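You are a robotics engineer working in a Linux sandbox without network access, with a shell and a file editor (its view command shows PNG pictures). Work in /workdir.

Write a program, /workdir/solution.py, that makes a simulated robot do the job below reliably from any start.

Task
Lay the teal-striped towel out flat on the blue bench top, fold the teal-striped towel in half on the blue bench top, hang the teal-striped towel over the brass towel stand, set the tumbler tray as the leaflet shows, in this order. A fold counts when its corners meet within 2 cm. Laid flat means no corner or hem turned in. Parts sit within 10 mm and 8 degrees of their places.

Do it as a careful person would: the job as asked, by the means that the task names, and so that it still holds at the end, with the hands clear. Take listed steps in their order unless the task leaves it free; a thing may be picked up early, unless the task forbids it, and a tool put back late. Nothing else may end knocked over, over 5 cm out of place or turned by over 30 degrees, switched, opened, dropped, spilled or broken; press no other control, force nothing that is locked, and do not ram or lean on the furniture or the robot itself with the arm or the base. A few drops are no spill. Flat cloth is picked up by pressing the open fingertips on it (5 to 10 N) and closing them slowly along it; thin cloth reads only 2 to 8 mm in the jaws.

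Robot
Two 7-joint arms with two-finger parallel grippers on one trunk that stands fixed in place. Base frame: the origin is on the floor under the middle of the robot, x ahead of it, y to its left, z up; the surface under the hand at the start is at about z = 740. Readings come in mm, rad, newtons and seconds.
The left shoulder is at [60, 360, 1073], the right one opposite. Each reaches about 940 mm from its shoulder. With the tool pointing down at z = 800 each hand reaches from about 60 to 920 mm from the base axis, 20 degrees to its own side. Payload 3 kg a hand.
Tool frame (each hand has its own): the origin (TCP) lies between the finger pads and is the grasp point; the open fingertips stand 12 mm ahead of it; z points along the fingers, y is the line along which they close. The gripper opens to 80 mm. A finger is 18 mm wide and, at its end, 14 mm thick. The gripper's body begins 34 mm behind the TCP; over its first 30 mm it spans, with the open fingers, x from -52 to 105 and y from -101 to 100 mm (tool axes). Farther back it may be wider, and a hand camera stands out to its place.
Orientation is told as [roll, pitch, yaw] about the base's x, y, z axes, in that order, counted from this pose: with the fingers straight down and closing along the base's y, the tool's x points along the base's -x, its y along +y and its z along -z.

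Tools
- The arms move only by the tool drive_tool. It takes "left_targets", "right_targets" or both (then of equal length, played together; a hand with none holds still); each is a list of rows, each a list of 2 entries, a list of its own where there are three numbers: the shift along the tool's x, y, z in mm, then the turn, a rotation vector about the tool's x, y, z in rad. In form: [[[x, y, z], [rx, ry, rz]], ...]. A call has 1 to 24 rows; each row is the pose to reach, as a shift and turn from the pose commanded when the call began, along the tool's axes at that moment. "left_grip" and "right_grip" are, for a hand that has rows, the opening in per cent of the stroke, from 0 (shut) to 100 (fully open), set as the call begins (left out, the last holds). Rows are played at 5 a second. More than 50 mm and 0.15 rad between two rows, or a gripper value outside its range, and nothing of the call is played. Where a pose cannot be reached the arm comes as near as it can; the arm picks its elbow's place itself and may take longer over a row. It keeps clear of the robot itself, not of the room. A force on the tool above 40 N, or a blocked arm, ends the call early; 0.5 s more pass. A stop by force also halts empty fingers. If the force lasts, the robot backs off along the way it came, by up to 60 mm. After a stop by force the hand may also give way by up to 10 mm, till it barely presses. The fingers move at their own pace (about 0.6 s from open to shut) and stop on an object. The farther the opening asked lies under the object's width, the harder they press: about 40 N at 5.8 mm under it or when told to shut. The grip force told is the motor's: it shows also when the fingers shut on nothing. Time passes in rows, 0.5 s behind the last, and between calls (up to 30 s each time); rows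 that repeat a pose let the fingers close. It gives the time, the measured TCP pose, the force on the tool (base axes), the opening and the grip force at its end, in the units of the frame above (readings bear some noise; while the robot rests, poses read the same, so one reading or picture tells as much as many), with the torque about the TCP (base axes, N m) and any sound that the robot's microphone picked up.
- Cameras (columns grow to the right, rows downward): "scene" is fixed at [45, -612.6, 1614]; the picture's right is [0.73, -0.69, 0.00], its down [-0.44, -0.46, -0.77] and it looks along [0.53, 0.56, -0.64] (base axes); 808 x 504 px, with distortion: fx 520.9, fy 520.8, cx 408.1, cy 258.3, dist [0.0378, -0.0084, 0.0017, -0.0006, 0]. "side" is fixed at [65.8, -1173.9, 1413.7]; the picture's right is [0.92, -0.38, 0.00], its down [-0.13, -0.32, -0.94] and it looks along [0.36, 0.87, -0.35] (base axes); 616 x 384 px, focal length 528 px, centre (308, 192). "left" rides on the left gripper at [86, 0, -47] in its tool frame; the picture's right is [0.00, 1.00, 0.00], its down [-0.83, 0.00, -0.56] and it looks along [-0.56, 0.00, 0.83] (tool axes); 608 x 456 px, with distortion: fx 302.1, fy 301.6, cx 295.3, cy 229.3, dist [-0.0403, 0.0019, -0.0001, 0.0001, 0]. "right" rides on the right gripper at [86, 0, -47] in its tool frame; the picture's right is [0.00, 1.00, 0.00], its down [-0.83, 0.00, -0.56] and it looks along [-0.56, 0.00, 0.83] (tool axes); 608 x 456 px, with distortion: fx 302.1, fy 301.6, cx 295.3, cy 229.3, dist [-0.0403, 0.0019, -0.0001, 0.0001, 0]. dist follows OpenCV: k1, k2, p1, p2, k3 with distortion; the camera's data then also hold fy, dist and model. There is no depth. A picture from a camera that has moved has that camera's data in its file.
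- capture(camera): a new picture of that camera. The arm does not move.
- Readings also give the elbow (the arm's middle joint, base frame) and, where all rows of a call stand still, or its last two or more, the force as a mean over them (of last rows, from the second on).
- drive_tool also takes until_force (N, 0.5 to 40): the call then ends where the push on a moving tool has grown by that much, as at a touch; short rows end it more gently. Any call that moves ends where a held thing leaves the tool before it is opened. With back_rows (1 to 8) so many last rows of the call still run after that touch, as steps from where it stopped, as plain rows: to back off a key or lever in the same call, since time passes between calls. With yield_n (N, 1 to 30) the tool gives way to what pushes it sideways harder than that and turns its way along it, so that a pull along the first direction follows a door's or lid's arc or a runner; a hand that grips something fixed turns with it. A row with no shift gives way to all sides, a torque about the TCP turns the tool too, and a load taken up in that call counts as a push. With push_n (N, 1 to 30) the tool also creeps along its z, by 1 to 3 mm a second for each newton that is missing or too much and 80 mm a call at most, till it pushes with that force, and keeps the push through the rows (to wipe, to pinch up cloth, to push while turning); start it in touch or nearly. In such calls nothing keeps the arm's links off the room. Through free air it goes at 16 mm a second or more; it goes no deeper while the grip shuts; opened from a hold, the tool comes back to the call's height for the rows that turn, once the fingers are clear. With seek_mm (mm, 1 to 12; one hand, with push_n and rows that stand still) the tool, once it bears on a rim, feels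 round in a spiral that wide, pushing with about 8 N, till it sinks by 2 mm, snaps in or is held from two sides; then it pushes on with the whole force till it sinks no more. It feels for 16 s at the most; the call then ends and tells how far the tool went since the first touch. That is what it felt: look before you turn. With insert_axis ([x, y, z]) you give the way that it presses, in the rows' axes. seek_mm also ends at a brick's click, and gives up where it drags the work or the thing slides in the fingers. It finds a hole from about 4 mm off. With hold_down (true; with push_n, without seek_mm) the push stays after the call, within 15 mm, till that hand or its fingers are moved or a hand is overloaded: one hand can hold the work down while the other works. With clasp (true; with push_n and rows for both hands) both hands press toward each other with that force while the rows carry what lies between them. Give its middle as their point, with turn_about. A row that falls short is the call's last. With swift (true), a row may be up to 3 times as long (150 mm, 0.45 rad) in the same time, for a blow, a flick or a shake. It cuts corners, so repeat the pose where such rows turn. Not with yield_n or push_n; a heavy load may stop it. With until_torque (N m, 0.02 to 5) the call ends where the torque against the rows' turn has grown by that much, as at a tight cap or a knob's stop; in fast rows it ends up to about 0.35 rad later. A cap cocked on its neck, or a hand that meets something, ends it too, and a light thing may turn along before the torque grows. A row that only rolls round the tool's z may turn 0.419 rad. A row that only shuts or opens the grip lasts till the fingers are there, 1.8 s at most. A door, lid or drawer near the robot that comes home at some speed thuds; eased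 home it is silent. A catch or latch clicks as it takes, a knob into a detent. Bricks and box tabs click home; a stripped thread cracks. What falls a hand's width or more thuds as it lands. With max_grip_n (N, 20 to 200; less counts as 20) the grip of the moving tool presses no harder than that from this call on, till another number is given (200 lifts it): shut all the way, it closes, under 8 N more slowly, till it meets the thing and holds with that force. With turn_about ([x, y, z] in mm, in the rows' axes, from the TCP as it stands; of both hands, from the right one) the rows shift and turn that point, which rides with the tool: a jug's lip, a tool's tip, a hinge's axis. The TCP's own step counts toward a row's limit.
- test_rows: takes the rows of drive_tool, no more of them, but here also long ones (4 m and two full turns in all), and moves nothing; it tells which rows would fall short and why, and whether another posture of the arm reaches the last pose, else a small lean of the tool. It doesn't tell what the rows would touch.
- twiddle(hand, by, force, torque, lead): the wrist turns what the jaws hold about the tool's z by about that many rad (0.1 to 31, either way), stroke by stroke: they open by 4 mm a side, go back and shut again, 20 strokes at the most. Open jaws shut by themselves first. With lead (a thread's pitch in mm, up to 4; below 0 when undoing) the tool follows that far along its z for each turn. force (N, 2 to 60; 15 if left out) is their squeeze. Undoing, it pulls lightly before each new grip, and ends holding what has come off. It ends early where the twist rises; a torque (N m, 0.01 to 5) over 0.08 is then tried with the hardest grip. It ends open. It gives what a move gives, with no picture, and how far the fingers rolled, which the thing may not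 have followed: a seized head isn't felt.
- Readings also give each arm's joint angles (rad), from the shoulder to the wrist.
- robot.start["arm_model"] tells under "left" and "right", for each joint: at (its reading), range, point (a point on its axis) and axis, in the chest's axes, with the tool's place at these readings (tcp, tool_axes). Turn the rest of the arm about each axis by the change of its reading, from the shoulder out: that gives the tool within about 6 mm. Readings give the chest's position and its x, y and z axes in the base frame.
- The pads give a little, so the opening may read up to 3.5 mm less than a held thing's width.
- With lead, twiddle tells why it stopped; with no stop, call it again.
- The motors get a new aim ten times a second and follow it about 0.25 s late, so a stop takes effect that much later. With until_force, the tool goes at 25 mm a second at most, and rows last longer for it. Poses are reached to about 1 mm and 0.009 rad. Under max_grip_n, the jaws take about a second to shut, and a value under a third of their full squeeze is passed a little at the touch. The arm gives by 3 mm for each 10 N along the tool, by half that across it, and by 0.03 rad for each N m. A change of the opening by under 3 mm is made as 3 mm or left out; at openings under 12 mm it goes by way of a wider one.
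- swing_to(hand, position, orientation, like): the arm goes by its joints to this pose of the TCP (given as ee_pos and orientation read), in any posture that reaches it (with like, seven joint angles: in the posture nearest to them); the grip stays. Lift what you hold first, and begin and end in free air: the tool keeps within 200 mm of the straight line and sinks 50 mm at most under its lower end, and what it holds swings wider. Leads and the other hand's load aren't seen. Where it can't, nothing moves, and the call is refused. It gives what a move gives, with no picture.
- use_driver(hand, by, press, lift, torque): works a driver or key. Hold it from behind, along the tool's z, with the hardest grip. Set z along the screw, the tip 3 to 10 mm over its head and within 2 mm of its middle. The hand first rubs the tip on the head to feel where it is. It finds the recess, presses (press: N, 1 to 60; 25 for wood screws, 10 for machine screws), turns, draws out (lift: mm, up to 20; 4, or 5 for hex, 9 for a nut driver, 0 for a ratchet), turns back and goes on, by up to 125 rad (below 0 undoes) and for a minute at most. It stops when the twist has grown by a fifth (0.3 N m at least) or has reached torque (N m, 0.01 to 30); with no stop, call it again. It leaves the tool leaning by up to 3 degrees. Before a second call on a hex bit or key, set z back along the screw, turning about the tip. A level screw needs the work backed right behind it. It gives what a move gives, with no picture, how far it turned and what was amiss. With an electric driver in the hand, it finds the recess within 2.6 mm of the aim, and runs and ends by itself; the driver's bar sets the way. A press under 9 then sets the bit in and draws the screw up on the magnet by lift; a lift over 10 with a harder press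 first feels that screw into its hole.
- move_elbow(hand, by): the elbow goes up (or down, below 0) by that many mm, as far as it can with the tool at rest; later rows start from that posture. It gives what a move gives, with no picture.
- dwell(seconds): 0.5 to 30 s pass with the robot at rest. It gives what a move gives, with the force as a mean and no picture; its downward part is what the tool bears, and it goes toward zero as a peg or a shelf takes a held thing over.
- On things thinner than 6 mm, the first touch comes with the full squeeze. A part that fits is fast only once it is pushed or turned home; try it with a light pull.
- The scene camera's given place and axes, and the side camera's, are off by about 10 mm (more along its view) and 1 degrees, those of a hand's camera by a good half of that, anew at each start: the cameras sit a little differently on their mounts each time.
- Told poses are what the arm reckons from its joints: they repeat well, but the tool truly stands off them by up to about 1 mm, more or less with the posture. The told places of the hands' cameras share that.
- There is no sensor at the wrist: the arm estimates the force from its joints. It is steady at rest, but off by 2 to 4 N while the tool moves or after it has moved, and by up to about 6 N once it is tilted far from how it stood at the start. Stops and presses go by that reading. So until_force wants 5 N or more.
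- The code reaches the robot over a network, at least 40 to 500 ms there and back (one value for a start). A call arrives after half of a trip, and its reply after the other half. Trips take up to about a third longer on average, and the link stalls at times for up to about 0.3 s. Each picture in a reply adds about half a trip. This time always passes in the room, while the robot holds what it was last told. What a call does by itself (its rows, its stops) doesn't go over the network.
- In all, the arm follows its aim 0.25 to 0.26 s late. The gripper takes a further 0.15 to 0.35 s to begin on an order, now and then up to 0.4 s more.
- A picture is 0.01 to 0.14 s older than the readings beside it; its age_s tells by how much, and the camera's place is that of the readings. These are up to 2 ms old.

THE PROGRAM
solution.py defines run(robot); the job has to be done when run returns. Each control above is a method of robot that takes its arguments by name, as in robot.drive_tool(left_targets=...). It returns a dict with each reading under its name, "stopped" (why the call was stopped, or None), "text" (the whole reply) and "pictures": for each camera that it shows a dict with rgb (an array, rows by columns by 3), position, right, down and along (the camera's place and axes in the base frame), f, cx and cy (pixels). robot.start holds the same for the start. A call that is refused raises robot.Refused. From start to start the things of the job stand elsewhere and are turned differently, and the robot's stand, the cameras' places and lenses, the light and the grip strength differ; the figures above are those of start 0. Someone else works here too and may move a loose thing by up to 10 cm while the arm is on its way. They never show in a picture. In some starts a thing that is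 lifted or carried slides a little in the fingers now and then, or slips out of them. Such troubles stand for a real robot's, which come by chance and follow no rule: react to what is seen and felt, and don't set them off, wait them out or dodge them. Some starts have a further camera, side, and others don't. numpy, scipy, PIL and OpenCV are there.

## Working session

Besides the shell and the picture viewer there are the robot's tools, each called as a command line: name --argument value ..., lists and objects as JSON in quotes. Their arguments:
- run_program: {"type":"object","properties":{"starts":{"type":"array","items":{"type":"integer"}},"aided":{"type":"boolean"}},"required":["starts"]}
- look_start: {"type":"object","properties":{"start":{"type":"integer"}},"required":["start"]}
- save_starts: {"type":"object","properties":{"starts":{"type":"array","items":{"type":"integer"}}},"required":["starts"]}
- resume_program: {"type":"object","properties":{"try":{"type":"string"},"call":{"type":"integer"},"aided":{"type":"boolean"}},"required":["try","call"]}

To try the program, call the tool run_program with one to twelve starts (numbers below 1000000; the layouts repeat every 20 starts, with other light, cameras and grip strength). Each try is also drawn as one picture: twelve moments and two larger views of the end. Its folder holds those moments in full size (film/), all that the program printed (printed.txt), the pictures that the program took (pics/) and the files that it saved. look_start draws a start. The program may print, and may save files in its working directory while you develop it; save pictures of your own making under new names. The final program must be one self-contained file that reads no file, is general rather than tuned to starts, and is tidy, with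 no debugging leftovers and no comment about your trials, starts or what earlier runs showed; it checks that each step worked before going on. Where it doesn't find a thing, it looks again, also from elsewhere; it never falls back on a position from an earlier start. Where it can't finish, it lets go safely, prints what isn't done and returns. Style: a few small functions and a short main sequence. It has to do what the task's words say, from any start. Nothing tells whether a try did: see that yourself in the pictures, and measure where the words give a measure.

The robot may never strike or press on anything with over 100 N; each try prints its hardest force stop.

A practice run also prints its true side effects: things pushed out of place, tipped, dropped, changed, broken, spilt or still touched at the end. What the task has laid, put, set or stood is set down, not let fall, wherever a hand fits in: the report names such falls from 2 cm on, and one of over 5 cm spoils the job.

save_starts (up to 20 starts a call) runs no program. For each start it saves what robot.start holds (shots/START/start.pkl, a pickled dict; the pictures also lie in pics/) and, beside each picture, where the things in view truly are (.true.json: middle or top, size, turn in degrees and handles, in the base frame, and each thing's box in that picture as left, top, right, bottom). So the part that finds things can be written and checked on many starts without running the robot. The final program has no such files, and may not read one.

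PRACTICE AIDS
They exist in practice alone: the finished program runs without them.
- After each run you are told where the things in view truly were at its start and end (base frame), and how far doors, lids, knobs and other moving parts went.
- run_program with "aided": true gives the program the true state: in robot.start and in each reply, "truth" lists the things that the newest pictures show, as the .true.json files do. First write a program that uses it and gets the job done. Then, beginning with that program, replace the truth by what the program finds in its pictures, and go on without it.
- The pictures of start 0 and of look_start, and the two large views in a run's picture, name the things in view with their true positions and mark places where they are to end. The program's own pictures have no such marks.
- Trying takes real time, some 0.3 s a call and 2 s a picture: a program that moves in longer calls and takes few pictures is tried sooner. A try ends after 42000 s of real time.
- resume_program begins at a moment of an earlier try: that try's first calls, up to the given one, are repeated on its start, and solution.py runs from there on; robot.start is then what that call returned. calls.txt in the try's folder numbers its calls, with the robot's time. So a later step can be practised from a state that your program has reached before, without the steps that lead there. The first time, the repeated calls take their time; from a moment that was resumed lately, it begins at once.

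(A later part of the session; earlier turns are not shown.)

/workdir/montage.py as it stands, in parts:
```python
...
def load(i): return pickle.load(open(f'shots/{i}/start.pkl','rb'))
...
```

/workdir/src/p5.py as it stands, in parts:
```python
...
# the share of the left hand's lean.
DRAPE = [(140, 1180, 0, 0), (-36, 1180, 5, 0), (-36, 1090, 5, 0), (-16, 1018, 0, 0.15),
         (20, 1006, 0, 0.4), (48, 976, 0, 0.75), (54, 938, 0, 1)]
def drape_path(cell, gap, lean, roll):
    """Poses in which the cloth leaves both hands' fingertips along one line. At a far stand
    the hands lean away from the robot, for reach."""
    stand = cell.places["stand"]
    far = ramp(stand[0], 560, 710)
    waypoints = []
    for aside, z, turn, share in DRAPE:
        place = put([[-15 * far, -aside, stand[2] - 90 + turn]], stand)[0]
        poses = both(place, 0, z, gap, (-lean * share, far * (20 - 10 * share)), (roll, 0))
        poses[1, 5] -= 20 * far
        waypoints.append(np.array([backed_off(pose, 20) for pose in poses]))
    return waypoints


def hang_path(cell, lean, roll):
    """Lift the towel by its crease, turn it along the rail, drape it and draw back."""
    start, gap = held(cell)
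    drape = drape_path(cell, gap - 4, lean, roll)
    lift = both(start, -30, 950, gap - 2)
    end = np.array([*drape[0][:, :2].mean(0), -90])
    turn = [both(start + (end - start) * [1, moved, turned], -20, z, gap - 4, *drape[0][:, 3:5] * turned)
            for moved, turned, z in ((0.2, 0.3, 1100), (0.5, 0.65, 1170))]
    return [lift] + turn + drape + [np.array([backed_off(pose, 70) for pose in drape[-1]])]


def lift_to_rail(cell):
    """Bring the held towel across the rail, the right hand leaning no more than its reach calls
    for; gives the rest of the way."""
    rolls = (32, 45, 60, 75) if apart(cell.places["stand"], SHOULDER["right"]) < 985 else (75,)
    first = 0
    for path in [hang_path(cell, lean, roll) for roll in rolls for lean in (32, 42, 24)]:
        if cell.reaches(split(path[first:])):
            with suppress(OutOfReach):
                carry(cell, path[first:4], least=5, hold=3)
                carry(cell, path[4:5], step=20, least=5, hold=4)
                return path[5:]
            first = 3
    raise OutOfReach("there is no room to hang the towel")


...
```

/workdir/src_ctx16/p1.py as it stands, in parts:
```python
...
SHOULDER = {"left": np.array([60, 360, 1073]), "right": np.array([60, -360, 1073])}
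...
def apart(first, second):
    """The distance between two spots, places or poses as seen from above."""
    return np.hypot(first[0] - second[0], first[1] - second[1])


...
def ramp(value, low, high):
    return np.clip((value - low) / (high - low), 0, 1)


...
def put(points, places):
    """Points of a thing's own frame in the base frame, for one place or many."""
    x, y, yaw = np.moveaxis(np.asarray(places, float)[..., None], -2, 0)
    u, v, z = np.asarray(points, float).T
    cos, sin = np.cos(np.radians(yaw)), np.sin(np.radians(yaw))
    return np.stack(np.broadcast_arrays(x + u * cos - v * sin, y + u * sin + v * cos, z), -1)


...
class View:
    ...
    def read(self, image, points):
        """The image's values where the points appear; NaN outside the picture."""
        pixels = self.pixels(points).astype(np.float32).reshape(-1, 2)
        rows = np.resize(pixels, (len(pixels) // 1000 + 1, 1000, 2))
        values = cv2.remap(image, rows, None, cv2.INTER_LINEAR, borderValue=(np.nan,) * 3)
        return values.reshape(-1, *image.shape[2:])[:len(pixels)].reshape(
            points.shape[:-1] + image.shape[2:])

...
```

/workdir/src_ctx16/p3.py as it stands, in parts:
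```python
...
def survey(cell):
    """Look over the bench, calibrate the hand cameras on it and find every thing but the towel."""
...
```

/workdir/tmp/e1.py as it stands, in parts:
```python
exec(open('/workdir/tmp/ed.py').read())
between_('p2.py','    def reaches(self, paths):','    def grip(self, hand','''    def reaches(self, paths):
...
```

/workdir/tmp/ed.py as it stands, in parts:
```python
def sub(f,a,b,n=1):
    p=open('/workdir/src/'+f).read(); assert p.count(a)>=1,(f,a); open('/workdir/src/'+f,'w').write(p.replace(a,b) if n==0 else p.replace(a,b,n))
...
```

```bash
cd /workdir && cat src/dev.py && cat src/t_hang.py src/t_job.py && cat tmp/chk.py && ls tmp/*.py && grep -h carried runs/129_*/log.txt
```

```text
# ---- dev
import time, pickle, traceback, json
JOINTS = open('joints.txt', 'w')
np.set_printoptions(precision=0, suppress=True, linewidth=200)
LOG = open('log.txt', 'w')
def say(cell, *a):
    print('[%5.1f]' % cell.state['time_s'], *a, file=LOG, flush=True)
def tell(cell, *a):
    say(cell, *a); print('[%5.1f]' % cell.state['time_s'], *a)
DEBUG = say
def truth(cell, rep):
    for t in rep.get('truth') or []:
        if 'own_corners' in t: say(cell, 'TRUTH', t['own_corners'], t['lies_open'], t['top_z'])
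def snap(cell, *cams):
    for c in cams:
        if c == 'side' and 'side' not in cell.cams: c = 'scene'
        truth(cell, cell.robot.capture(camera=c))
def traced(name, before=(), after=(), show=True):
    f = globals()[name]
    def g(cell, *a, **k):
        snap(cell, *before); t = time.process_time()
        r = f(cell, *a, **k)
        if show: say(cell, name, *[x for x in a if isinstance(x, str)], '' if r is None or isinstance(r, (View, dict)) else r, 'L', cell.pose('left'), cell.width('left'), 'R', cell.pose('right'), cell.width('right'), 'cpu %.1f' % (time.process_time() - t))
        snap(cell, *[a[0] if c == 'hand' else c for c in after])
        return r
    globals()[name] = g
_locate = locate
def locate(views, model, guess, span, turn=0):
    m = _locate(views, model, guess, span, turn); print('    locate', model.material, np.array(guess), span, '->', np.array2string(m.place, precision=1), '%.2f' % m.score, file=LOG, flush=True); return m
def dump(cell, tag, **extra):
    pickle.dump(dict(mounts=cell.mounts, tints=cell.tints, places=cell.places, bodies=cell.bodies, front=cell.front, towel=cell.towel, shapes=cell.shapes, **extra), open(tag + '.pkl', 'wb'))
    say(cell, 'CHECKPOINT', tag)
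class Spy:
    def __init__(self, robot): self._r = robot; self.start = robot.start; self.Refused = robot.Refused
    def __getattr__(self, n):
        f = getattr(self._r, n)
        def g(**k):
            r = f(**k)
            if n == 'test_rows' and 'short' in r['text']: print('    no reach:', r['text'][:260].replace('\n', ' '), file=LOG, flush=True)
            if n == 'drive_tool' and (r['stopped'] or 'sound' in r['text'].lower() or 'heard' in r['text'].lower()): print('    [%.1f] stop/sound:' % r['time_s'], r['stopped'], [l for l in r['text'].split('\n') if 'sound' in l.lower() or 'heard' in l.lower()], file=LOG, flush=True)
            if n in ('drive_tool', 'move_elbow', 'swing_to', 'dwell'):
                where = '>'.join(f.name for f in traceback.extract_stack() if f.filename.endswith('solution.py') and f.name not in ('g', 'run', 'persist', 'towel_steps', 'set_tray', 'move'))
                odd = [l for l in r['text'].split('\n') if not l.startswith(('time_s', 'left_', 'right_', 'chest', 'stops so far', 'stopped in', 'left joints allow', 'right joints allow')) and l.strip()]
                print(json.dumps(dict(t=r['time_s'], n=n, where=where, odd=odd, **{h: [np.array(r[h + p]).tolist() for p in ('_joint angles', '_ee_pos', '_orientation', '_elbow')] for h in HANDS})), file=JOINTS, flush=True)
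                if odd: print('    [%.1f] ODD' % r['time_s'], where, odd, file=LOG, flush=True)
                if any('lean' in l for l in odd): print('[%.1f] LEANT' % r['time_s'], where, odd)
            if n in ('drive_tool', 'move_elbow', 'swing_to'):
                for h in HANDS:
                    e, t = np.array(r[h + '_elbow']) - SHOULDER[h], np.array(r[h + '_ee_pos']) - SHOULDER[h]
                    off = e[:2] @ unit(bearing(t) + 90)
                    if POSTURE[0] or abs(off) > 130 and (h + '_targets' in k or k.get('hand') == h): print('    [%.1f] posture' % r['time_s'], n[:4], h, np.array(r[h + '_ee_pos']), np.degrees(r[h + '_orientation']), 'off %.0f' % off, np.round(r[h + '_joint angles'], 1).tolist(), file=LOG, flush=True)
            if r.get('time_s', 0) > LIMIT[0]: raise RuntimeError('dev time limit')
            return r
        return g
POSTURE, LIMIT = [0], [1500]
def make_cell(robot):
    cell = Cell(Spy(robot)); cell.cams = list(robot.start.get('pictures', {}))
    return cell
def failed(cell, e):
    tb = [f.name for f in traceback.extract_tb(e.__traceback__) if f.name != 'g']
    tell(cell, 'SETBACK', str(e)[:120], '>'.join(tb[1:])); say(cell, traceback.format_exc()); snap(cell, 'side', 'left', 'right')
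_search = search
def search(views, model, spots, yaws=(0,), count=1):
    m = _search(views, model, spots, yaws, count)
    if len(yaws) == 24: print('    search', model.material, '->', np.array2string(m[0].place, precision=1), '%.2f' % m[0].score, file=LOG, flush=True)
    return m
def restore(robot, f):
    cell = make_cell(robot); d = pickle.load(open(f, 'rb')) if isinstance(f, str) else f
    for k in 'mounts tints places bodies front shapes towel'.split():
        if k in d: setattr(cell, k, d[k])
    cell.shapes['tray'] = tray_shape(); cell.note('tray', cell.places['tray']); cell.shapes.setdefault('mat', ring(MAT_RADIUS, BENCH + 6)); cell.cams = ['side']
    return cell, d
FAILED = failed
def CHECKPOINT(cell, tag):
    dump(cell, tag); snap(cell, 'side')
_init = Cell.__init__
def _spy_init(self, robot):
    _init(self, robot if isinstance(robot, Spy) else Spy(robot)); self.cams = list(robot.start.get('pictures', {}))
Cell.__init__ = _spy_init
_run = run
def run(robot):
    try: _run(robot)
    except Exception as e:
        print(traceback.format_exc(), file=LOG, flush=True); print('CRASH', repr(e)[:150], [(f.name, f.lineno) for f in traceback.extract_tb(e.__traceback__)][-4:])
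def look_hem(cell):
    S = cell.places['stand']
    ways = [[shifted(viewpoint(S[:2], d, yaw, tilt), dz=120)] for tilt in (70, 60, 50) for d in (290, 260) for yaw in (-90, -70, -55)]
    try: cell.go('left', ways, 0, 'x', enough=30)
    except Setback as e: return say(cell, 'no hem look', e)
    v = cell.look('left')
    up, across = np.meshgrid(np.arange(240, 30, -.5), np.arange(190, -190, -.5), indexing='ij')
    P = put(np.column_stack([across.ravel(), 0 * up.ravel() + 15, BENCH + up.ravel()]), S).reshape(*up.shape, 3)
    cv2.imwrite('hem.png', np.nan_to_num(v.read(v.rgb.astype('f4'), P)).astype('u1')[..., ::-1])
    say(cell, 'hem look', cell.pose('left')); cell.park('left')
import os, re
N = int(re.findall(r'start(\d+)', os.getcwd())[-1])
def offsets(cell, tag):
    for cam in ['left', 'scene', 'side', 'right']:
        if cam not in cell.cams: continue
        for t in cell.robot.capture(camera=cam).get('truth') or []:
            if 'own_corners' in t:
                c = np.array(t['own_corners']); a, b = c[0] - c[3], c[1] - c[2]
                return tell(cell, tag, a, b, 'gaps %.0f %.0f' % (np.linalg.norm(a), np.linalg.norm(b)), 'open', t['lies_open'], 'top', t['top_z'], 'roll %.0f' % cell.pose('right')[3], cell.width('left'), cell.width('right'))
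    tell(cell, tag, 'unseen')
class Done(BaseException): pass
def CHECKPOINT(cell, tag):
    dump(cell, tag)
    if tag != 'survey': offsets(cell, tag)
    if tag == 'hang': raise Done
def hang_step(cell):
    view, upper = upper_corners(cell)
    cell.towel = hem = hem_place(upper)
    for hand, side in list(SIDE.items())[::-1 if N % 2 else 1]:
        place = put([[TOWEL_LENGTH / 2 - CREASE_INSET, side * HEM_GAP / 2, hem[2] + 180]], hem)[0]
        pinch(cell, hand, relocate(view, Grasp(crease_model(side), place, 90 * side, 66, 26, 6.5), 40))
    offsets(cell, 'pinched')
    over, *drape, back = lift_to_rail(cell)
    offsets(cell, 'lifted')
    carry(cell, [over], step=20, least=5, hold=4)
    carry(cell, drape, step=20)
    cell.move(split(drape[-1:]), 40, hold=4)
    cell.pinching.clear()
    cell.move(split([back]), step=15)
    return hangs(cell)
_run2 = run
def run(robot):
    with suppress(Done): _run2(robot)
for n in 'plan_flat pinch slide trail spread put_down lay_down untuck smooth take_any_end take_near_edge hem_shift plan_fold pick_up set_down lay_mat stand_up'.split(): traced(n)
_set_tray = set_tray
def set_tray(cell):
    tell(cell, 'towel done', cell.lifts, cell.setbacks); _set_tray(cell); tell(cell, 'tray done', cell.setbacks)
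# chk.py pattern : flat and folded state of runs without a log -> tmp/s.png (flat), tmp/s2.png (fold)
exec(open('/workdir/tmp/rv.py').read())
flat_ims,fold_ims=[],[]
for r in sorted(glob.glob(f'/workdir/runs/{sys.argv[1]}')):
    run=os.path.basename(r); d=st(run)
    fs=[f for f in sorted(glob.glob(r+'/pics/*t.png'),key=lambda f:int(os.path.basename(f).split('_')[0])) if not os.path.basename(f).startswith('000')][8:]
    info=[(int(os.path.basename(f).split('_')[0]),f[:-4].split('_')[-1],pose_of(pic(f))) for f in fs]
    pairs=[i for i in range(len(info)-1) if info[i][1]=='left' and info[i+1][1]=='right' and info[i+1][0]<=info[i][0]+3 and abs(info[i][2][2]-860)<25 and abs(info[i+1][2][2]-860)<25]
    if not pairs: print(run,'no pair'); continue
    i=pairs[-1]
    over=[k for k in range(len(info)) if info[k][1]=='left' and info[k][2][2]>1000 and info[k][2][5]>-40]
    tw=np.array([max(d['front']+190,380),d['places']['stand'][1]-310,0])
    for k in [k for k in over if k<i][::-1]:
        if info[k][2][2]<1115: continue
        v=view(run,info[k][0],0)
        places,fits=map(np.array,zip(*(find_corner(v,corner_model,c,tw) for c in CORNERS)))
        short=np.linalg.norm(slack(places[:,:2]),axis=2).max()
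        blunt=max(bluntness(v,p,side_of(c)) for p,c in zip(places,CORNERS)); break
    im,_=ortho(v,places[:,:2].mean(0),200,310,1.25); cv2.putText(im,'%s %d'%(run[-4:],info[k][0]),(5,18),0,.6,(0,0,255),2); flat_ims.append(im)
    L,R=info[i][2],info[i+1][2]; hem=np.array([*((L[:2]+R[:2])/2-[115,0]),0])
    lower=hem_corners([view(run,info[i][0],4),view(run,info[i+1][0],4)],corner_model,hem,60,.5)
    v=view(run,info[[k for k in over if k>i][0]][0],0)
    upper=None
    for k2 in [k for k in over if k>i][:4]:
        v=view(run,info[k2][0],0)
        try: upper=hem_corners([v,v],upper_model,hem_place(lower),120,.4); break
        except Setback: print('   no hem in',info[k2][0])
    if upper is None: continue
    err=np.linalg.norm(spots_of(upper)-spots_of(lower),axis=1)
    im,_=ortho(v,put([[110,0,0]],hem_place(lower))[0],160,200,0.8); cv2.putText(im,run[-4:],(5,18),0,.6,(0,0,255),2); fold_ims.append(im)
    print(run,'flat: short %.0f blunt %.0f'%(short,blunt),'folds',len(pairs),'corner gaps',err.round(),(spots_of(upper)-spots_of(lower)).ravel().round())
tile(flat_ims,3); tile(fold_ims,3,'/workdir/tmp/s2.png')
tmp/a.py
tmp/aa.py
tmp/arm.py
tmp/arm1.py
tmp/arm2.py
tmp/ba.py
tmp/bare.py
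tmp/blunt.py
tmp/br.py
tmp/chk.py
tmp/col.py
tmp/col2.py
tmp/corn.py
tmp/cr.py
tmp/crop.py
tmp/dims.py
tmp/e1.py
tmp/e2.py
tmp/e3.py
tmp/e4.py
tmp/e5.py
tmp/e6.py
tmp/e7.py
tmp/ed.py
tmp/edges.py
tmp/f1.py
tmp/f2.py
tmp/f3.py
tmp/fing.py
tmp/first.py
tmp/fl.py
tmp/h1.py
tmp/h2.py
tmp/hem.py
tmp/hh.py
tmp/hh2.py
tmp/hh3.py
tmp/hh4.py
tmp/hp.py
tmp/lay.py
tmp/lf.py
tmp/m1.py
tmp/off.py
tmp/ov.py
tmp/ovs.py
tmp/peeks.py
tmp/plan.py
tmp/plan1.py
tmp/plan_old.py
tmp/pp.py
tmp/pt.py
tmp/rv.py
tmp/show.py
tmp/sl.py
tmp/sol_049.py
tmp/sol_054.py
tmp/sol_060.py
tmp/sol_061.py
tmp/sol_066.py
tmp/sol_081.py
tmp/sol_088.py
tmp/sv.py
tmp/t2.py
tmp/t20.py
tmp/t21.py
tmp/t22.py
tmp/t23.py
tmp/t3.py
tmp/t4.py
tmp/t5.py
tmp/t6.py
tmp/t7.py
tmp/t8.py
tmp/t9.py
tmp/ut.py
tmp/w.py
[253.1] carried 8.6 10.3 [ 478.  419. 1194.   45.    0.   -2.]
[226.0] carried 9.3 8.7 [ 566.  415. 1185.   75.    0.  -15.]
[247.8] carried 8.2 10.1 [ 331.  276. 1197.   32.   -0.    4.]
[263.4] carried 8.4 11.5 [ 337.  269. 1196.   32.   -0.    6.]
[907.7] carried 10.3 10.3 [ 388.  377. 1198.   32.   -0.    4.]
[414.9] carried 10.8 8.3 [ 334.  471. 1193.   45.   -0.    4.]
[675.4] carried 12.8 12.8 [ 335.  474. 1193.   45.    0.    3.]
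[233.8] carried 8.6 12.6 [ 437.  463. 1191.   60.    0.    6.]
[194.3] carried 9.0 8.2 [ 478.  419. 1193.   45.    0.   -2.]
[176.2] carried 12.8 12.2 [ 476.  420. 1194.   45.   -0.   -2.]
[280.1] carried 8.0 10.0 [ 387.  424. 1194.   45.    0.    4.]
[236.4] carried 8.8 8.2 [ 389.  416. 1197.   32.    0.    6.]
```

```bash
cd /workdir && cat > tmp/e8.py <<'EOF'
exec(open('/workdir/tmp/ed.py').read())
sub('p5.py','''    the hands lean away from the robot, for reach."""
    stand = cell.places["stand"]
    far = ramp(stand[0], 560, 710)
''','''    the hands lean away from the robot and the right one turns, for reach."""
    stand = cell.places["stand"]
    far, stretch = ramp(stand[0], 560, 710), ramp(apart(stand, SHOULDER["right"]), 900, 955)
''')
sub('p5.py','put([[-15 * far, -aside','put([[-15 * stretch, -aside')
sub('p5.py','poses[1, 5] -= 20 * far','poses[1, 5] -= 20 * stretch')
sub('p5.py','rolls = (32, 45, 60, 75) if apart(cell.places["stand"], SHOULDER["right"]) < 985 else (75,)','rolls = (32, 42, 50, 62, 75) if apart(cell.places["stand"], SHOULDER["right"]) < 985 else (68, 75)')
sub('p5.py','DRAPE = [(140, 1180, 0, 0), (-36, 1180, 5, 0),','DRAPE = [(140, 1165, 0, 0), (-36, 1165, 5, 0),')
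sub('p5.py','(0.5, 0.65, 1170))]','(0.5, 0.65, 1160))]')
EOF
python3 tmp/e8.py && diff src/p5.py src_ctx16/p5.py; ./make.sh src/dev.py src/t_job.py; python3 - <<'EOF'
import pickle,glob,numpy as np,re
seen={}
for f in sorted(glob.glob('/workdir/runs/*/survey.pkl')):
    n=int(re.findall(r'start(\d+)',f)[0])
    try: s=pickle.load(open(f,'rb'))['places']['stand']
    except Exception: continue
    seen[n%20]=s
for k in sorted(seen): s=seen[k]; print(k,s.round(),round(np.hypot(s[0]-60,s[1]+360)))
EOF
cat tmp/off.py
```

```text
155c155
< DRAPE = [(140, 1165, 0, 0), (-36, 1165, 5, 0), (-36, 1090, 5, 0), (-16, 1018, 0, 0.15),
---
> DRAPE = [(140, 1180, 0, 0), (-36, 1180, 5, 0), (-36, 1090, 5, 0), (-16, 1018, 0, 0.15),
161c161
<     the hands lean away from the robot and the right one turns, for reach."""
---
>     the hands lean away from the robot, for reach."""
163c163
<     far, stretch = ramp(stand[0], 560, 710), ramp(apart(stand, SHOULDER["right"]), 900, 955)
---
>     far = ramp(stand[0], 560, 710)
166c166
<         place = put([[-15 * stretch, -aside, stand[2] - 90 + turn]], stand)[0]
---
>         place = put([[-15 * far, -aside, stand[2] - 90 + turn]], stand)[0]
168c168
<         poses[1, 5] -= 20 * stretch
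---
>         poses[1, 5] -= 20 * far
180c180
<             for moved, turned, z in ((0.2, 0.3, 1100), (0.5, 0.65, 1160))]
---
>             for moved, turned, z in ((0.2, 0.3, 1100), (0.5, 0.65, 1170))]
187c187
<     rolls = (32, 42, 50, 62, 75) if apart(cell.places["stand"], SHOULDER["right"]) < 985 else (68, 75)
---
>     rolls = (32, 45, 60, 75) if apart(cell.places["stand"], SHOULDER["right"]) < 985 else (75,)
1905 solution.py
0 [509. 411.  -1.] 892
1 [610. 408.   0.] 945
2 [559. 360.  -0.] 876
3 [709. 409.  -0.] 1006
4 [559. 460.  -0.] 960
5 [456. 263.  -0.] 738
6 [459. 261.  -1.] 739
7 [507. 360.  -1.] 847
8 [455. 362.  -1.] 823
9 [459. 461.  -0.] 913
10 [459. 261.  -1.] 738
11 [457. 461.  -2.] 912
12 [561. 458.   1.] 959
13 [610. 410.  -0.] 946
14 [609. 412.  -0.] 947
15 [558. 359.   0.] 875
16 [507. 411.  -1.] 892
17 [558. 460.  -1.] 959
18 [511. 409.   1.] 892
19 [456. 312.  -1.] 780
import sys,time,pickle,os
sys.path[:0]=['/workdir/src','/workdir/tmp']
from p1 import *
from ba import allviews
np.set_printoptions(precision=1,suppress=True,linewidth=220)
NOM=np.array([[0,1,0],[-0.829,0,-0.559],[-0.559,0,0.829]]).T
def pose_of(p):
    R=np.column_stack([p[k] for k in('right','down','along')])@NOM.T
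    return np.r_[p['position']-R@CAMERA,Rotation.from_matrix(R@np.diag([-1,1,-1])).as_euler('xyz',degrees=True)]
def world(s):
    f=f'/workdir/tmp/cal{s}.pkl'; shots=allviews(s)
    if not os.path.exists(f): pickle.dump(calibrate(shots),open(f,'wb'))
    mounts,pts=pickle.load(open(f,'rb'))
    tint={h:bench_tint([View(p) for hh,p in shots if hh==h]) for h in HANDS}
    return [View(p,mounts[h]).classify(tint[h],pose_of(p),80) for h,p in shots],pts
ALL=[43,63,83,20,21,22]+list(range(24,40))
if __name__=='__main__':
  res={}
  for s in list(map(int,sys.argv[1:])) or ALL:
    t=time.time(); V,pts=world(s); t1=time.time()
    front=find_front([V[1],V[5]]); leaf,hw=find_leaflet(pts,front)
    spots=lattice(np.arange(front,front+520,4),np.arange(-720,620,4)); spots=spots[(spots-leaf[:2])@unit(leaf[2])<np.where(abs((spots-leaf[:2])@unit(leaf[2]+90))<hw,0,999)]
    out={}
    for n,m,y in [('stand',stand_model(),range(-15,16,3)),('tray',tray_model(),range(0,180,10)),('rack',rack_model(SLOTS),range(-90,90,10)),('green',glass_model('green'),(0,)),('brown',glass_model('brown'),(0,))]:
        out[n]=search(V,m,spots,y)[0]
    res[s]=dict(front=front,leaf=(leaf,hw),**{n:m.place for n,m in out.items()})
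    print(s,front,'leaf',leaf.round(),round(hw),*['%s %.2f'%(m.place if n in('stand','tray','rack') else m.place[:2],m.score) for n,m in out.items()],'t %.1f %.1f'%(t1-t,time.time()-t1))
  if len(res)>20: pickle.dump(res,open('/workdir/tmp/layouts.pkl','wb'))
```

run_program --starts '[1512,1513,1514,1517,1521,1523,1524,1529,1532,1537,1543,1544]'

```text
start 1512: the program ran to its end; ended at 454 s after 317 calls; force stops 0; side effects: none; picture: runs/142_start1512/film.png
truly, at the start (base frame, mm): 
truly, at the end (base frame, mm): teal-striped towel middle [550.0, 460.0, 913.0], its own corners [[692.0, 482.0, 857.0], [398.0, 477.0, 874.0], [402.0, 474.0, 854.0], [693.0, 475.0, 847.0]], 13% lying open; blue bench top top [665.0, 70.0, 740.0], turned -90.0 degrees; tumbler tray middle [406.0, -258.0, 744.0], turned -95.0 degrees; round mat middle [404.0, -304.0, 749.0], turned 117.0 degrees; tooth glass middle [412.0, -208.0, 795.0], turned -112.0 degrees; round mat middle [411.0, -211.0, 749.0], turned 116.0 degrees; tooth glass middle [403.0, -303.0, 795.0], turned -127.0 degrees
[272.2] towel done ['corners'] 0
[375.3] SETBACK stopped in row 3 (right hand): the held thing left the tool; the commanded pose is now the measured one glass_step>pick_up>move
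[448.1] tray done 1
The job is done.

start 1513: the program ran to its end; ended at 456 s after 268 calls; force stops 0; side effects: none; picture: runs/142_start1513/film.png
truly, at the start (base frame, mm): 
truly, at the end (base frame, mm): teal-striped towel middle [591.0, 410.0, 913.0], its own corners [[740.0, 431.0, 865.0], [447.0, 428.0, 870.0], [446.0, 425.0, 853.0], [736.0, 426.0, 854.0]], 13% lying open; blue bench top top [715.0, 20.0, 740.0], turned -90.0 degrees; tumbler tray middle [467.0, -296.0, 744.0], turned -125.0 degrees; round mat middle [441.0, -336.0, 749.0], turned 117.0 degrees; tooth glass middle [494.0, -256.0, 795.0], turned -90.0 degrees; round mat middle [495.0, -258.0, 749.0], turned 116.0 degrees; tooth glass middle [442.0, -332.0, 795.0], turned -67.0 degrees
[270.9] towel done ['corners'] 0
[441.4] tray done 0
The job is done.

start 1514: the program ran to its end; ended at 403 s after 280 calls; force stops 0; side effects: none; picture: runs/142_start1514/film.png
truly, at the start (base frame, mm): 
truly, at the end (base frame, mm): teal-striped towel middle [598.0, 410.0, 913.0], its own corners [[741.0, 435.0, 861.0], [448.0, 427.0, 873.0], [450.0, 424.0, 857.0], [742.0, 425.0, 850.0]], 14% lying open; blue bench top top [715.0, 20.0, 740.0], turned -90.0 degrees; tumbler tray middle [455.0, -320.0, 744.0], turned 103.0 degrees; round mat middle [464.0, -367.0, 749.0], turned 116.0 degrees; tooth glass middle [446.0, -273.0, 795.0], turned -67.0 degrees; round mat middle [444.0, -277.0, 749.0], turned 117.0 degrees; tooth glass middle [465.0, -364.0, 795.0], turned -83.0 degrees
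[213.1] towel done ['corners'] 0
[280.2] SETBACK the fingers missed the green glass_step>pick_up
[392.7] tray done 1
The job is done.

start 1517: the program ran to its end; ended at 383 s after 269 calls; force stops 0; side effects: none; picture: runs/142_start1517/film.png
truly, at the start (base frame, mm): 
truly, at the end (base frame, mm): teal-striped towel middle [544.0, 461.0, 912.0], its own corners [[690.0, 481.0, 857.0], [399.0, 476.0, 862.0], [399.0, 472.0, 844.0], [691.0, 474.0, 846.0]], 12% lying open; blue bench top top [665.0, 70.0, 740.0], turned -90.0 degrees; tumbler tray middle [398.0, -238.0, 744.0], turned -111.0 degrees; round mat middle [381.0, -280.0, 749.0], turned -56.0 degrees; tooth glass middle [418.0, -193.0, 795.0], turned -64.0 degrees; round mat middle [415.0, -195.0, 749.0], turned -54.0 degrees; tooth glass middle [384.0, -279.0, 795.0], turned -92.0 degrees
[245.9] towel done ['corners'] 0
[375.7] tray done 0
The job is done.

start 1521: the program ran to its end; ended at 463 s after 298 calls; force stops 0; side effects: none; picture: runs/142_start1521/film.png
truly, at the start (base frame, mm): 
truly, at the end (base frame, mm): teal-striped towel middle [599.0, 411.0, 913.0], its own corners [[743.0, 431.0, 860.0], [458.0, 425.0, 867.0], [454.0, 421.0, 850.0], [748.0, 424.0, 849.0]], 13% lying open; blue bench top top [715.0, 20.0, 740.0], turned -90.0 degrees; tumbler tray middle [479.0, -163.0, 744.0], turned 85.0 degrees; round mat middle [476.0, -213.0, 749.0], turned 116.0 degrees; tooth glass middle [484.0, -117.0, 795.0], turned -85.0 degrees; round mat middle [484.0, -119.0, 749.0], turned 116.0 degrees; tooth glass middle [476.0, -208.0, 795.0], turned -68.0 degrees
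[311.8] towel done ['corners'] 0
[456.4] tray done 0
The job is done.

start 1523: the program ran to its end; ended at 357 s after 258 calls; force stops 0; side effects: none; picture: runs/142_start1523/film.png
truly, at the start (base frame, mm): teal-striped towel middle [614.0, 87.0, 760.0], its own corners [[484.0, 23.0, 743.0], [598.0, 62.0, 743.0], [721.0, 75.0, 762.0], [536.0, 245.0, 744.0]], 33% lying open; blue bench top top [815.0, 20.0, 740.0], turned -90.0 degrees; tumbler tray middle [548.0, -314.0, 744.0], turned 85.0 degrees; round mat middle [838.0, -199.0, 784.0], turned -18.0 degrees; tooth glass middle [678.0, -288.0, 783.0], turned -87.0 degrees; round mat middle [824.0, -241.0, 784.0], turned -18.0 degrees; tooth glass middle [719.0, -385.0, 783.0], turned -122.0 degrees
truly, at the end (base frame, mm): teal-striped towel middle [697.0, 411.0, 913.0], its own corners [[842.0, 437.0, 859.0], [550.0, 429.0, 874.0], [548.0, 425.0, 852.0], [836.0, 437.0, 851.0]], 13% lying open; blue bench top top [815.0, 20.0, 740.0], turned -90.0 degrees; tumbler tray middle [548.0, -314.0, 744.0], turned 85.0 degrees; round mat middle [543.0, -361.0, 749.0], turned 114.0 degrees; tooth glass middle [554.0, -263.0, 795.0], turned -101.0 degrees; round mat middle [553.0, -267.0, 749.0], turned 115.0 degrees; tooth glass middle [546.0, -358.0, 795.0], turned -123.0 degrees
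[231.8] towel done ['corners'] 0
[351.7] tray done 0
The job is done.

start 1524: the program ran to its end; ended at 688 s after 412 calls; force stops 0; side effects: none; picture: runs/142_start1524/film.png
truly, at the start (base frame, mm): 
truly, at the end (base frame, mm): teal-striped towel middle [537.0, 460.0, 913.0], its own corners [[685.0, 482.0, 867.0], [390.0, 479.0, 872.0], [392.0, 475.0, 853.0], [685.0, 475.0, 853.0]], 14% lying open; blue bench top top [665.0, 70.0, 740.0], turned -90.0 degrees; tumbler tray middle [430.0, -276.0, 744.0], turned 83.0 degrees; round mat middle [424.0, -326.0, 749.0], turned 115.0 degrees; tooth glass middle [623.0, -368.0, 766.0], turned 142.0 degrees; round mat middle [436.0, -232.0, 749.0], turned 115.0 degrees; tooth glass middle [718.0, -310.0, 766.0], turned 33.0 degrees; coaster rack middle [606.0, -225.0, 757.0], turned -70.0 degrees; tray leaflet middle [892.0, -46.0, 873.0], turned -89.0 degrees
[281.2] towel done ['corners'] 0
[371.5] SETBACK stopped in row 5 (right hand): the held thing left the tool; the commanded pose is now the measured one glass_step>set_down>go>move
[401.8] SETBACK the green was not found glass_step>find
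[426.4] SETBACK the green was not found glass_step>find
[450.6] SETBACK the green was not found glass_step>find
[478.1] SETBACK the green was not found glass_step>find
[508.8] SETBACK there is no room to set the brown down glass_step>set_down>go>choose
[551.5] SETBACK there is no room to set the brown down glass_step>set_down>go>choose
[593.3] SETBACK there is no room to set the brown down glass_step>set_down>go>choose
[636.6] SETBACK there is no room to set the brown down glass_step>set_down>go>choose
[676.0] SETBACK stopped in row 3 (right hand): the held thing left the tool; the commanded pose is now the measured one glass_step>pick_up>move
Not done: set the tumbler tray (stopped in row 3 (right hand): the held thing left the tool; the commanded pose is now the measured one).

start 1529: the program ran to its end; ended at 400 s after 268 calls; force stops 0; side effects: none; picture: runs/142_start1529/film.png
truly, at the start (base frame, mm): 
truly, at the end (base frame, mm): teal-striped towel middle [455.0, 460.0, 913.0], its own corners [[599.0, 485.0, 864.0], [306.0, 477.0, 869.0], [312.0, 475.0, 851.0], [601.0, 473.0, 857.0]], 13% lying open; blue bench top top [565.0, 70.0, 740.0], turned -90.0 degrees; tumbler tray middle [301.0, -295.0, 744.0], turned -96.0 degrees; round mat middle [297.0, -342.0, 749.0], turned 117.0 degrees; tooth glass middle [308.0, -247.0, 795.0], turned -70.0 degrees; round mat middle [306.0, -248.0, 749.0], turned -57.0 degrees; tooth glass middle [299.0, -342.0, 795.0], turned -76.0 degrees
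[235.5] towel done ['corners'] 0
[389.1] tray done 0
The job is done.

start 1532: the program ran to its end; ended at 336 s after 511 calls; force stops 0; side effects: none; picture: runs/142_start1532/film.png
truly, at the start (base frame, mm): 
truly, at the end (base frame, mm): 
[ 76.1] SETBACK stopped in row 13 (right hand): the held thing left the tool; the commanded pose is now the measured one flat_step>lay_anew>spread>carry>move
[185.1] SETBACK there is no room to slide it flat_step>lay_anew>take_diagonal>take_lowest_corner>pinch_loose>slide>go>choose
[207.9] SETBACK there is no room to park flat_step>overview>park>go>choose
[212.7] SETBACK there is no room to park flat_step>overview>park>go>choose
[217.6] SETBACK there is no room to park flat_step>overview>park>go>choose
[221.1] SETBACK there is no room to park towel_steps>persist
[225.4] SETBACK there is no room to park flat_step>overview>park>go>choose
[230.2] SETBACK there is no room to park flat_step>overview>park>go>choose
[235.0] SETBACK there is no room to park flat_step>overview>park>go>choose
[239.8] SETBACK there is no room to park flat_step>overview>park>go>choose
[244.7] SETBACK there is no room to park flat_step>overview>park>go>choose
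[248.2] SETBACK there is no room to park towel_steps>persist
[252.6] SETBACK there is no room to park flat_step>overview>park>go>choose
[257.5] SETBACK there is no room to park flat_step>overview>park>go>choose
[262.2] SETBACK there is no room to park flat_step>overview>park>go>choose
[267.1] SETBACK there is no room to park flat_step>overview>park>go>choose
[272.0] SETBACK there is no room to park flat_step>overview>park>go>choose
[275.6] SETBACK there is no room to park towel_steps>persist
[279.9] SETBACK there is no room to park flat_step>overview>park>go>choose
[284.8] SETBACK there is no room to park flat_step>overview>park>go>choose
[289.5] SETBACK there is no room to park flat_step>overview>park>go>choose
[294.2] SETBACK there is no room to park flat_step>overview>park>go>choose
[299.1] SETBACK there is no room to park flat_step>overview>park>go>choose
[302.7] SETBACK there is no room to park towel_steps>persist
[306.9] SETBACK there is no room to park flat_step>overview>park>go>choose
[311.7] SETBACK there is no room to park flat_step>overview>park>go>choose
[316.5] SETBACK there is no room to park flat_step>overview>park>go>choose
[321.2] SETBACK there is no room to park flat_step>overview>park>go>choose
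[326.2] SETBACK there is no room to park flat_step>overview>park>go>choose
[329.7] SETBACK there is no room to park towel_steps>persist
Not done: lay the towel flat, fold it and hang it; set the tumbler tray (there is no room to park).

start 1537: the program ran to its end; ended at 351 s after 267 calls; force stops 0; side effects: none; picture: runs/142_start1537/film.png
truly, at the start (base frame, mm): 
truly, at the end (base frame, mm): teal-striped towel middle [550.0, 459.0, 913.0], its own corners [[688.0, 482.0, 861.0], [397.0, 479.0, 885.0], [402.0, 476.0, 860.0], [693.0, 475.0, 850.0]], 13% lying open; blue bench top top [665.0, 70.0, 740.0], turned -90.0 degrees; tumbler tray middle [428.0, -151.0, 744.0], turned -110.0 degrees; round mat middle [411.0, -193.0, 749.0], turned -57.0 degrees; tooth glass middle [446.0, -105.0, 795.0], turned -65.0 degrees; round mat middle [444.0, -105.0, 749.0], turned -55.0 degrees; tooth glass middle [413.0, -193.0, 795.0], turned -92.0 degrees
[229.5] towel done ['corners'] 0
[343.4] tray done 0
The job is done.

start 1543: the program ran to its end; ended at 461 s after 319 calls; force stops 0; side effects: none; picture: runs/142_start1543/film.png
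truly, at the start (base frame, mm): teal-striped towel middle [614.0, 87.0, 760.0], its own corners [[484.0, 23.0, 743.0], [598.0, 62.0, 743.0], [721.0, 75.0, 762.0], [536.0, 245.0, 744.0]], 33% lying open; blue bench top top [815.0, 20.0, 740.0], turned -90.0 degrees; tumbler tray middle [548.0, -314.0, 744.0], turned 85.0 degrees; round mat middle [838.0, -199.0, 784.0], turned -18.0 degrees; tooth glass middle [678.0, -289.0, 783.0], turned -87.0 degrees; round mat middle [824.0, -241.0, 784.0], turned -18.0 degrees; tooth glass middle [719.0, -385.0, 783.0], turned -122.0 degrees
truly, at the end (base frame, mm): teal-striped towel middle [700.0, 411.0, 913.0], its own corners [[843.0, 432.0, 857.0], [553.0, 431.0, 873.0], [554.0, 427.0, 851.0], [840.0, 428.0, 850.0]], 14% lying open; blue bench top top [815.0, 20.0, 740.0], turned -90.0 degrees; tumbler tray middle [548.0, -314.0, 744.0], turned 85.0 degrees; round mat middle [544.0, -362.0, 749.0], turned 117.0 degrees; tooth glass middle [553.0, -266.0, 795.0], turned -102.0 degrees; round mat middle [553.0, -268.0, 749.0], turned 116.0 degrees; tooth glass middle [544.0, -360.0, 795.0], turned -122.0 degrees
[330.7] towel done ['corners', 'edge'] 0
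[455.9] tray done 0
The job is done.

start 1544: the program ran to its end; ended at 412 s after 244 calls; force stops 0; side effects: none; picture: runs/142_start1544/film.png
truly, at the start (base frame, mm): 
truly, at the end (base frame, mm): teal-striped towel middle [544.0, 459.0, 913.0], its own corners [[689.0, 484.0, 877.0], [397.0, 478.0, 881.0], [398.0, 473.0, 861.0], [692.0, 476.0, 861.0]], 12% lying open; blue bench top top [665.0, 70.0, 740.0], turned -90.0 degrees; tumbler tray middle [430.0, -276.0, 744.0], turned 83.0 degrees; round mat middle [420.0, -318.0, 751.0], turned 117.0 degrees; tooth glass middle [438.0, -229.0, 796.0], turned -73.0 degrees; round mat middle [431.0, -229.0, 751.0], turned 111.0 degrees; tooth glass middle [426.0, -323.0, 796.0], turned -118.0 degrees
[248.0] towel done ['corners'] 0
[403.9] tray done 0
The job is done.
```

```bash
cd /workdir && cat src/p6.py src/p7.py
```

```text
# ------------------------------------------------------------ setting the tray

HOVER = BENCH + 180                        # the hand looks at a thing from this height
MAT_REACH, MAT_LEAN = 72, 43               # from the fingers to a held mat's lower edge; its lean
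GLASS_GRIP = 63                            # the grip's distance from a glass's mouth
YAWS = sorted(range(-60, 151, 15), key=lambda yaw: abs(yaw - 30))


def glance(cell, xy, distance, yaw):
    """The right camera's slanted view of a spot, if possible along a yaw."""
    ways = [[viewpoint(xy, distance + extra, other, 25, 10)]
            for extra in (0, 120) for other in sorted(YAWS, key=lambda other: abs(other - yaw))]
    cell.go("right", ways, 80, "look at the bench", enough=25)
    return cell.look("right")


def find(cell, name, models, span, taken=()):
    """Look for a thing from one side after another, until a look agrees with its noted place or
    with the look before, and note it anew. Gives the number of the model that fits, and the view."""
    spots, earlier = bench_spots(cell), [cell.places[name]] * len(models)
    spots = spots[np.linalg.norm(spots - cell.places[name][:2], axis=1) < span]
    for spot in taken:
        spots = spots[np.linalg.norm(spots - spot, axis=1) > MAT_RADIUS + 10]
    for look, yaw in enumerate(np.roll([30, 105, -45, 75], -cell.setbacks)):
        view = glance(cell, cell.places[name], 180 + span + 30 * look, yaw)
        matches = [search([view], model, spots, range(0, 360, 15))[0] for model in models]
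        fits = [fit - apart(place, other) / 50 for (place, fit), other in zip(matches, earlier)]
        if max(fits) > 0.48:
            cell.note(name, matches[np.argmax(fits)].place)
            return np.argmax(fits), view
        earlier = [match.place if match.score > 0.5 else other for match, other in zip(matches, earlier)]
    raise Setback("the %s was not found" % name)


def hover_over(cell, poses, opening, name):
    """Bring the hand over the first of the poses that it can go down to; gives that and the view."""
    ways = [[shifted(pose, dz=HOVER - pose[2]), pose] for pose in poses]
    return cell.go("right", ways, opening, "take the " + name, [name], 10)[-1], cell.look("right")


def pick_up(cell, name, pose, width, rise=50):
    cell.move({"right": [shifted(pose, dz=40)]})
    if cell.move({"right": [pose]}, step=3, until_force=8):
        cell.move({"right": [shifted(cell.pose("right"), dz=1.5)]})
    cell.grip("right", 0, max_grip_n=30)
    if abs(cell.width("right") - width) > 4:
        raise Setback("the fingers missed the " + name)
    cell.load, cell.taken_at = name, pose
    cell.bodies.pop(name, None)
    cell.move({"right": [shifted(pose, dz=rise)]}, step=20)


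def set_down(cell, poses, opening):
    """Carry the load to the first of the poses that has room, and lower it until it touches."""
    name = cell.load
    ways = [[shifted(pose, dz=45), pose] for pose in poses]
    pose = cell.go("right", ways, opening, "set the %s down" % name, ["tray"], 10)[-1]
    cell.move({"right": [shifted(pose, dz=20)]}, step=15)
    if not cell.move({"right": [shifted(pose, dz=-20)]}, step=3, until_force=5):
        raise Setback("the %s did not touch down" % name)
    cell.note(name, pose[[0, 1, 5]])
    cell.load = None


def open_and_rise(cell, opening, hand="right"):
    cell.grip(hand, opening)
    pose = backed_off(cell.pose(hand), 40)
    cell.move({hand: [pose, shifted(pose, dz=40)]}, step=20)


def ring_spot(cell, side):
    """The middle of the tray's left (1) or right (-1) ring."""
    tray = cell.places["tray"]
    return tray[:2] + side * RING_OFFSET * unit(wrap(tray[2], 90, 180))


def take_racked_mat(cell):
    """Take a mat out of the rack by its faces; tells whether it did, or found the rack moved."""
    height = MAT_CENTRE + MAT_REACH - MAT_RADIUS
    for slot in SLOTS:
        place = np.array([*put([[0, slot, 0]], cell.places["rack"])[0, :2], cell.places["rack"][2]])
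        poses = [hand_pose(place, height, wrap(place[2], middle, 180)) for middle in (20, 130)]
        pose, view = hover_over(cell, poses, 24, "rack")
        place, fit = locate([view], rim_model(), pose[[0, 1, 5]], 12, 8)
        if fit > 0.5:
            pick_up(cell, "mat", hand_pose(place, height, place[2]), 5, HOVER - height)
            return True
    with suppress(Setback):
        find(cell, "rack", [rack_model(SLOTS), rack_model(SLOTS[:1])], 150)
        return False
    cell.note("mat", cell.places["rack"])
    raise Setback("the rack shows no mat")


def lay_mat(cell, spot):
    """Stand the mat's edge in a ring, leaning, and let it sink flat on the opening fingers."""
    edges = [hand_pose(spot + MAT_RADIUS * unit(yaw + 90 * lean), TRAY_FLOOR + 2, yaw, 0, lean * MAT_LEAN)
             for yaw in YAWS for lean in (1, -1)]
    set_down(cell, [backed_off(edge, MAT_REACH) for edge in edges], 76)
    cell.move({"right": [shifted(cell.pose("right"), dz=1.5)]}, 40, hold=3)
    cell.grip("right", 76)
    cell.move({"right": [backed_off(cell.pose("right"), 24)]}, step=6)
    cell.move({"right": [shifted(cell.pose("right"), dz=60)]})


def draw_mat_clear(cell, middle):
    """Slide a mat away from the things round it and from the bench's edge."""
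    others = np.r_[cell.obstacles(["mat"])[:, :2], [ring_spot(cell, side) for side in (-1, 0, 1)],
                   lattice([cell.front + 10], range(-800, 600, 20))] - middle
    ways = sorted(map(unit, range(0, 360, 20)), key=lambda way: -np.linalg.norm(others - 50 * way, axis=1).min())
    strokes = [(middle + 24 * way, middle + 84 * way) for way in ways[:6]]
    slide(cell, "right", strokes, 0, force=4, step=3, over=["tray", "mat"])


def move_fallen_mat(cell, spot, taken):
    """Take a mat that lies flat by its rim, and put it in a ring."""
    models = [mat_model(BENCH + 6), mat_model(MAT_TOP + 2)]
    try:
        find(cell, "mat", models, 250, taken)
    except Setback:
        del cell.bodies["mat"]
        raise
    place, yaws = cell.places["mat"], YAWS
    offset = min(place[:2] - rod(ring_spot(cell, -1), ring_spot(cell, 1), 20), key=np.linalg.norm)
    if np.linalg.norm(offset) < 75:        # it lies on a rim of the tray, and is taken where it crosses that
        yaws = sorted(YAWS, key=lambda yaw: abs(wrap(yaw - bearing(offset), 0, 180)))
        yaws = yaws if np.linalg.norm(offset) < 47 else yaws[:4]
        del cell.bodies["tray"]
    try:
        pose, view = hover_over(cell, [hand_pose(place, BENCH + 12, yaw) for yaw in yaws], 80, "mat")
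    except OutOfReach:
        return draw_mat_clear(cell, place[:2])
    pose[:2] = max((locate([view], model, place, 15) for model in models), key=lambda match: match.score).place[:2]
    pick_up(cell, "mat", pose, 2 * MAT_RADIUS - 3)
    set_down(cell, [hand_pose(spot, MAT_TOP + 9, yaw) for yaw in YAWS], 80)
    open_and_rise(cell, 80)


def mat_step(cell, side, filled):
    """Tells whether a ring has its mat; if not, does the next thing toward that."""
    view = find(cell, "tray", [tray_model()], 120)[1]
    spot = ring_spot(cell, side)
    place, fit = locate([view], mat_model(MAT_TOP), np.array([*spot, 0]), 24)
    off = apart(spot, place) if fit > 0.45 else np.inf
    if off < 6.5 + min(cell.touch_ups, 2):
        cell.bodies.pop("mat", None)
        return True
    if fit > 0.45:
        cell.note("mat", place)
    if off < 12:
        cell.touch_ups += 1
        slide(cell, "right", [(place[:2], spot)], 0, force=5, step=2, over=["tray", "mat"])
    elif "mat" in cell.bodies:
        move_fallen_mat(cell, spot, [ring_spot(cell, other) for other in filled])
    elif take_racked_mat(cell):
        lay_mat(cell, spot)
    return False


def stand_up(cell, colour):
    """Pick up a glass that lies on its side and stand it mouth down on a free spot. If the hand
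    has no room to lean as that takes, only lay the glass there."""
    def grip_pose(from_mouth, turn, pitch):
        spot = put([[GLASS_HEIGHT / 2 - from_mouth, 0, BENCH + glass_radius(from_mouth)]], cell.places[colour])[0]
        return hand_pose(spot, spot[2], wrap(cell.places[colour][2] + turn, MID_YAW["right"]), pitch)

    upright = {52: -42, -24: 70}           # the hand's pitch with the glass lying, and with it standing
    others = itertools.product((42, 63, 22, 75, 12), (180, 0), (0, 15, -15, 30, 45, 58))
    poses = [grip_pose(*grip) for grip in [(GLASS_GRIP, 180, 52), (GLASS_GRIP, 0, -24), *others]]
    pose = hover_over(cell, poses, 80, colour)[0]
    z, pitch = pose[[2, 4]]
    pick_up(cell, colour, pose, 2 * (z - BENCH), 150 if pitch in upright else 60)
    if pitch in upright:
        z, pitch = BENCH + GLASS_GRIP, upright[pitch]
    free = lattice(cell.front + np.array([220, 140]), cell.places["tray"][1] + np.array([260, 340, 180]), YAWS[::2])
    set_down(cell, [hand_pose(place, z, place[2], pitch) for place in free], 80)
    open_and_rise(cell, 80)


def glass_step(cell, colour, side):
    """Tells whether a glass stands on its mat; if not, does the next thing toward that."""
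    find(cell, "tray", [tray_model()], 120)
    models = [lying_model(colour), standing_model(colour, BENCH), standing_model(colour, MAT_TOP)]
    if find(cell, colour, models, 160)[0] == 0:
        return stand_up(cell, colour)
    spot = ring_spot(cell, side)
    floor = MAT_TOP if apart(cell.places[colour], spot) < 45 else BENCH
    pitch = np.interp(apart(spot, SHOULDER["right"]), [215, 275], [30, 15])
    poses = [hand_pose(cell.places[colour], floor + GLASS_GRIP, yaw, pitch) for yaw in YAWS]
    pose, view = hover_over(cell, poses, 80, colour)
    place, fit = locate([view], standing_model(colour, floor), pose[[0, 1, 5]], 15, 16)
    if fit < 0.55:
        raise Setback("the %s glass has been moved" % colour)
    if apart(place, spot) < 6:
        cell.note(colour, place)
        return True
    pick_up(cell, colour, hand_pose(place, pose[2], pose[5], pitch), 50)
    set_down(cell, [hand_pose(spot, MAT_TOP + GLASS_GRIP, yaw, pitch) for yaw in YAWS], 72)
    return open_and_rise(cell, 72)


# -------------------------------------------------------------------- the job

def put_back(cell):
    """After a setback: set down what the right hand still holds, if possible where it stood,
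    or note where it fell."""
    if cell.width("right") > 2:
        with suppress(Setback):
            return set_down(cell, [cell.taken_at], 72)
    pose = cell.pose("right")
    cell.note(cell.load, pose[[0, 1, 5]])
    cell.load = None
    if cell.width("right") > 2:
        cell.move({"right": [shifted(pose, dz=BENCH - pose[2])]}, step=5, until_force=6)


def let_go(cell):
    cell.state.update(cell.robot.dwell(seconds=2))  # fingers that have lost their hold shut meanwhile
    with suppress(Setback):
        put_back(cell) if cell.load else lay_down(cell)
    for hand in HANDS:
        if cell.pose(hand)[2] < HOVER - 40 or hand in cell.pinching:
            with suppress(Setback):
                open_and_rise(cell, min(cell.width(hand) + 22, 80), hand)
    cell.pinching.clear()


def persist(cell, step, *args, tries=10, setbacks=5):
    """Repeat a step until it tells that its work is done."""
    reason, most = "it kept coming out wrong", cell.setbacks + setbacks
    for _ in range(tries):
        try:
            if step(cell, *args):
                return
        except (Setback, cell.robot.Refused) as setback:
            FAILED(cell, setback)
            reason, cell.setbacks = setback, cell.setbacks + 1
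            let_go(cell)
            if cell.setbacks >= most:
                break
    raise Setback(reason)


def towel_steps(cell):
    """If a later step spoils the towel's shape, all three begin anew."""
    cell.lower_corners = None
    persist(cell, flat_step, tries=20)
    CHECKPOINT(cell, "flat")
    persist(cell, fold_step, setbacks=3)
    CHECKPOINT(cell, "fold")
    persist(cell, hang_step, tries=5, setbacks=3)
    CHECKPOINT(cell, "hang")
    return True


def set_tray(cell):
    """A mat in each ring, the green glass on the left one and the brown glass on the right."""
    for side, filled in ((-1, []), (1, [-1])):
        cell.touch_ups = 0
        persist(cell, mat_step, side, filled, tries=14, setbacks=7)
    cell.bodies["rack"] = put(rack_shape(()), cell.places["rack"])
    with suppress(Setback):                # the brown glass may have to make room first
        persist(cell, glass_step, "green", 1)
    persist(cell, glass_step, "brown", -1)
    persist(cell, glass_step, "green", 1)


def run(robot):
    cell = Cell(robot)
    to_do = ["lay the towel flat, fold it and hang it", "set the tumbler tray"]
    try:
        persist(cell, survey)
        CHECKPOINT(cell, "survey")
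        persist(cell, towel_steps, tries=5, setbacks=40)
        to_do.pop(0)
        cell.park("left")
        set_tray(cell)
        to_do.pop(0)
        if not hangs(cell):
            to_do.append("hang the towel")
            raise Setback("it has slid off the rail")
        print("The job is done.")
    except Setback as reason:
        let_go(cell)
        print("Not done: %s (%s)." % ("; ".join(to_do), reason))
```

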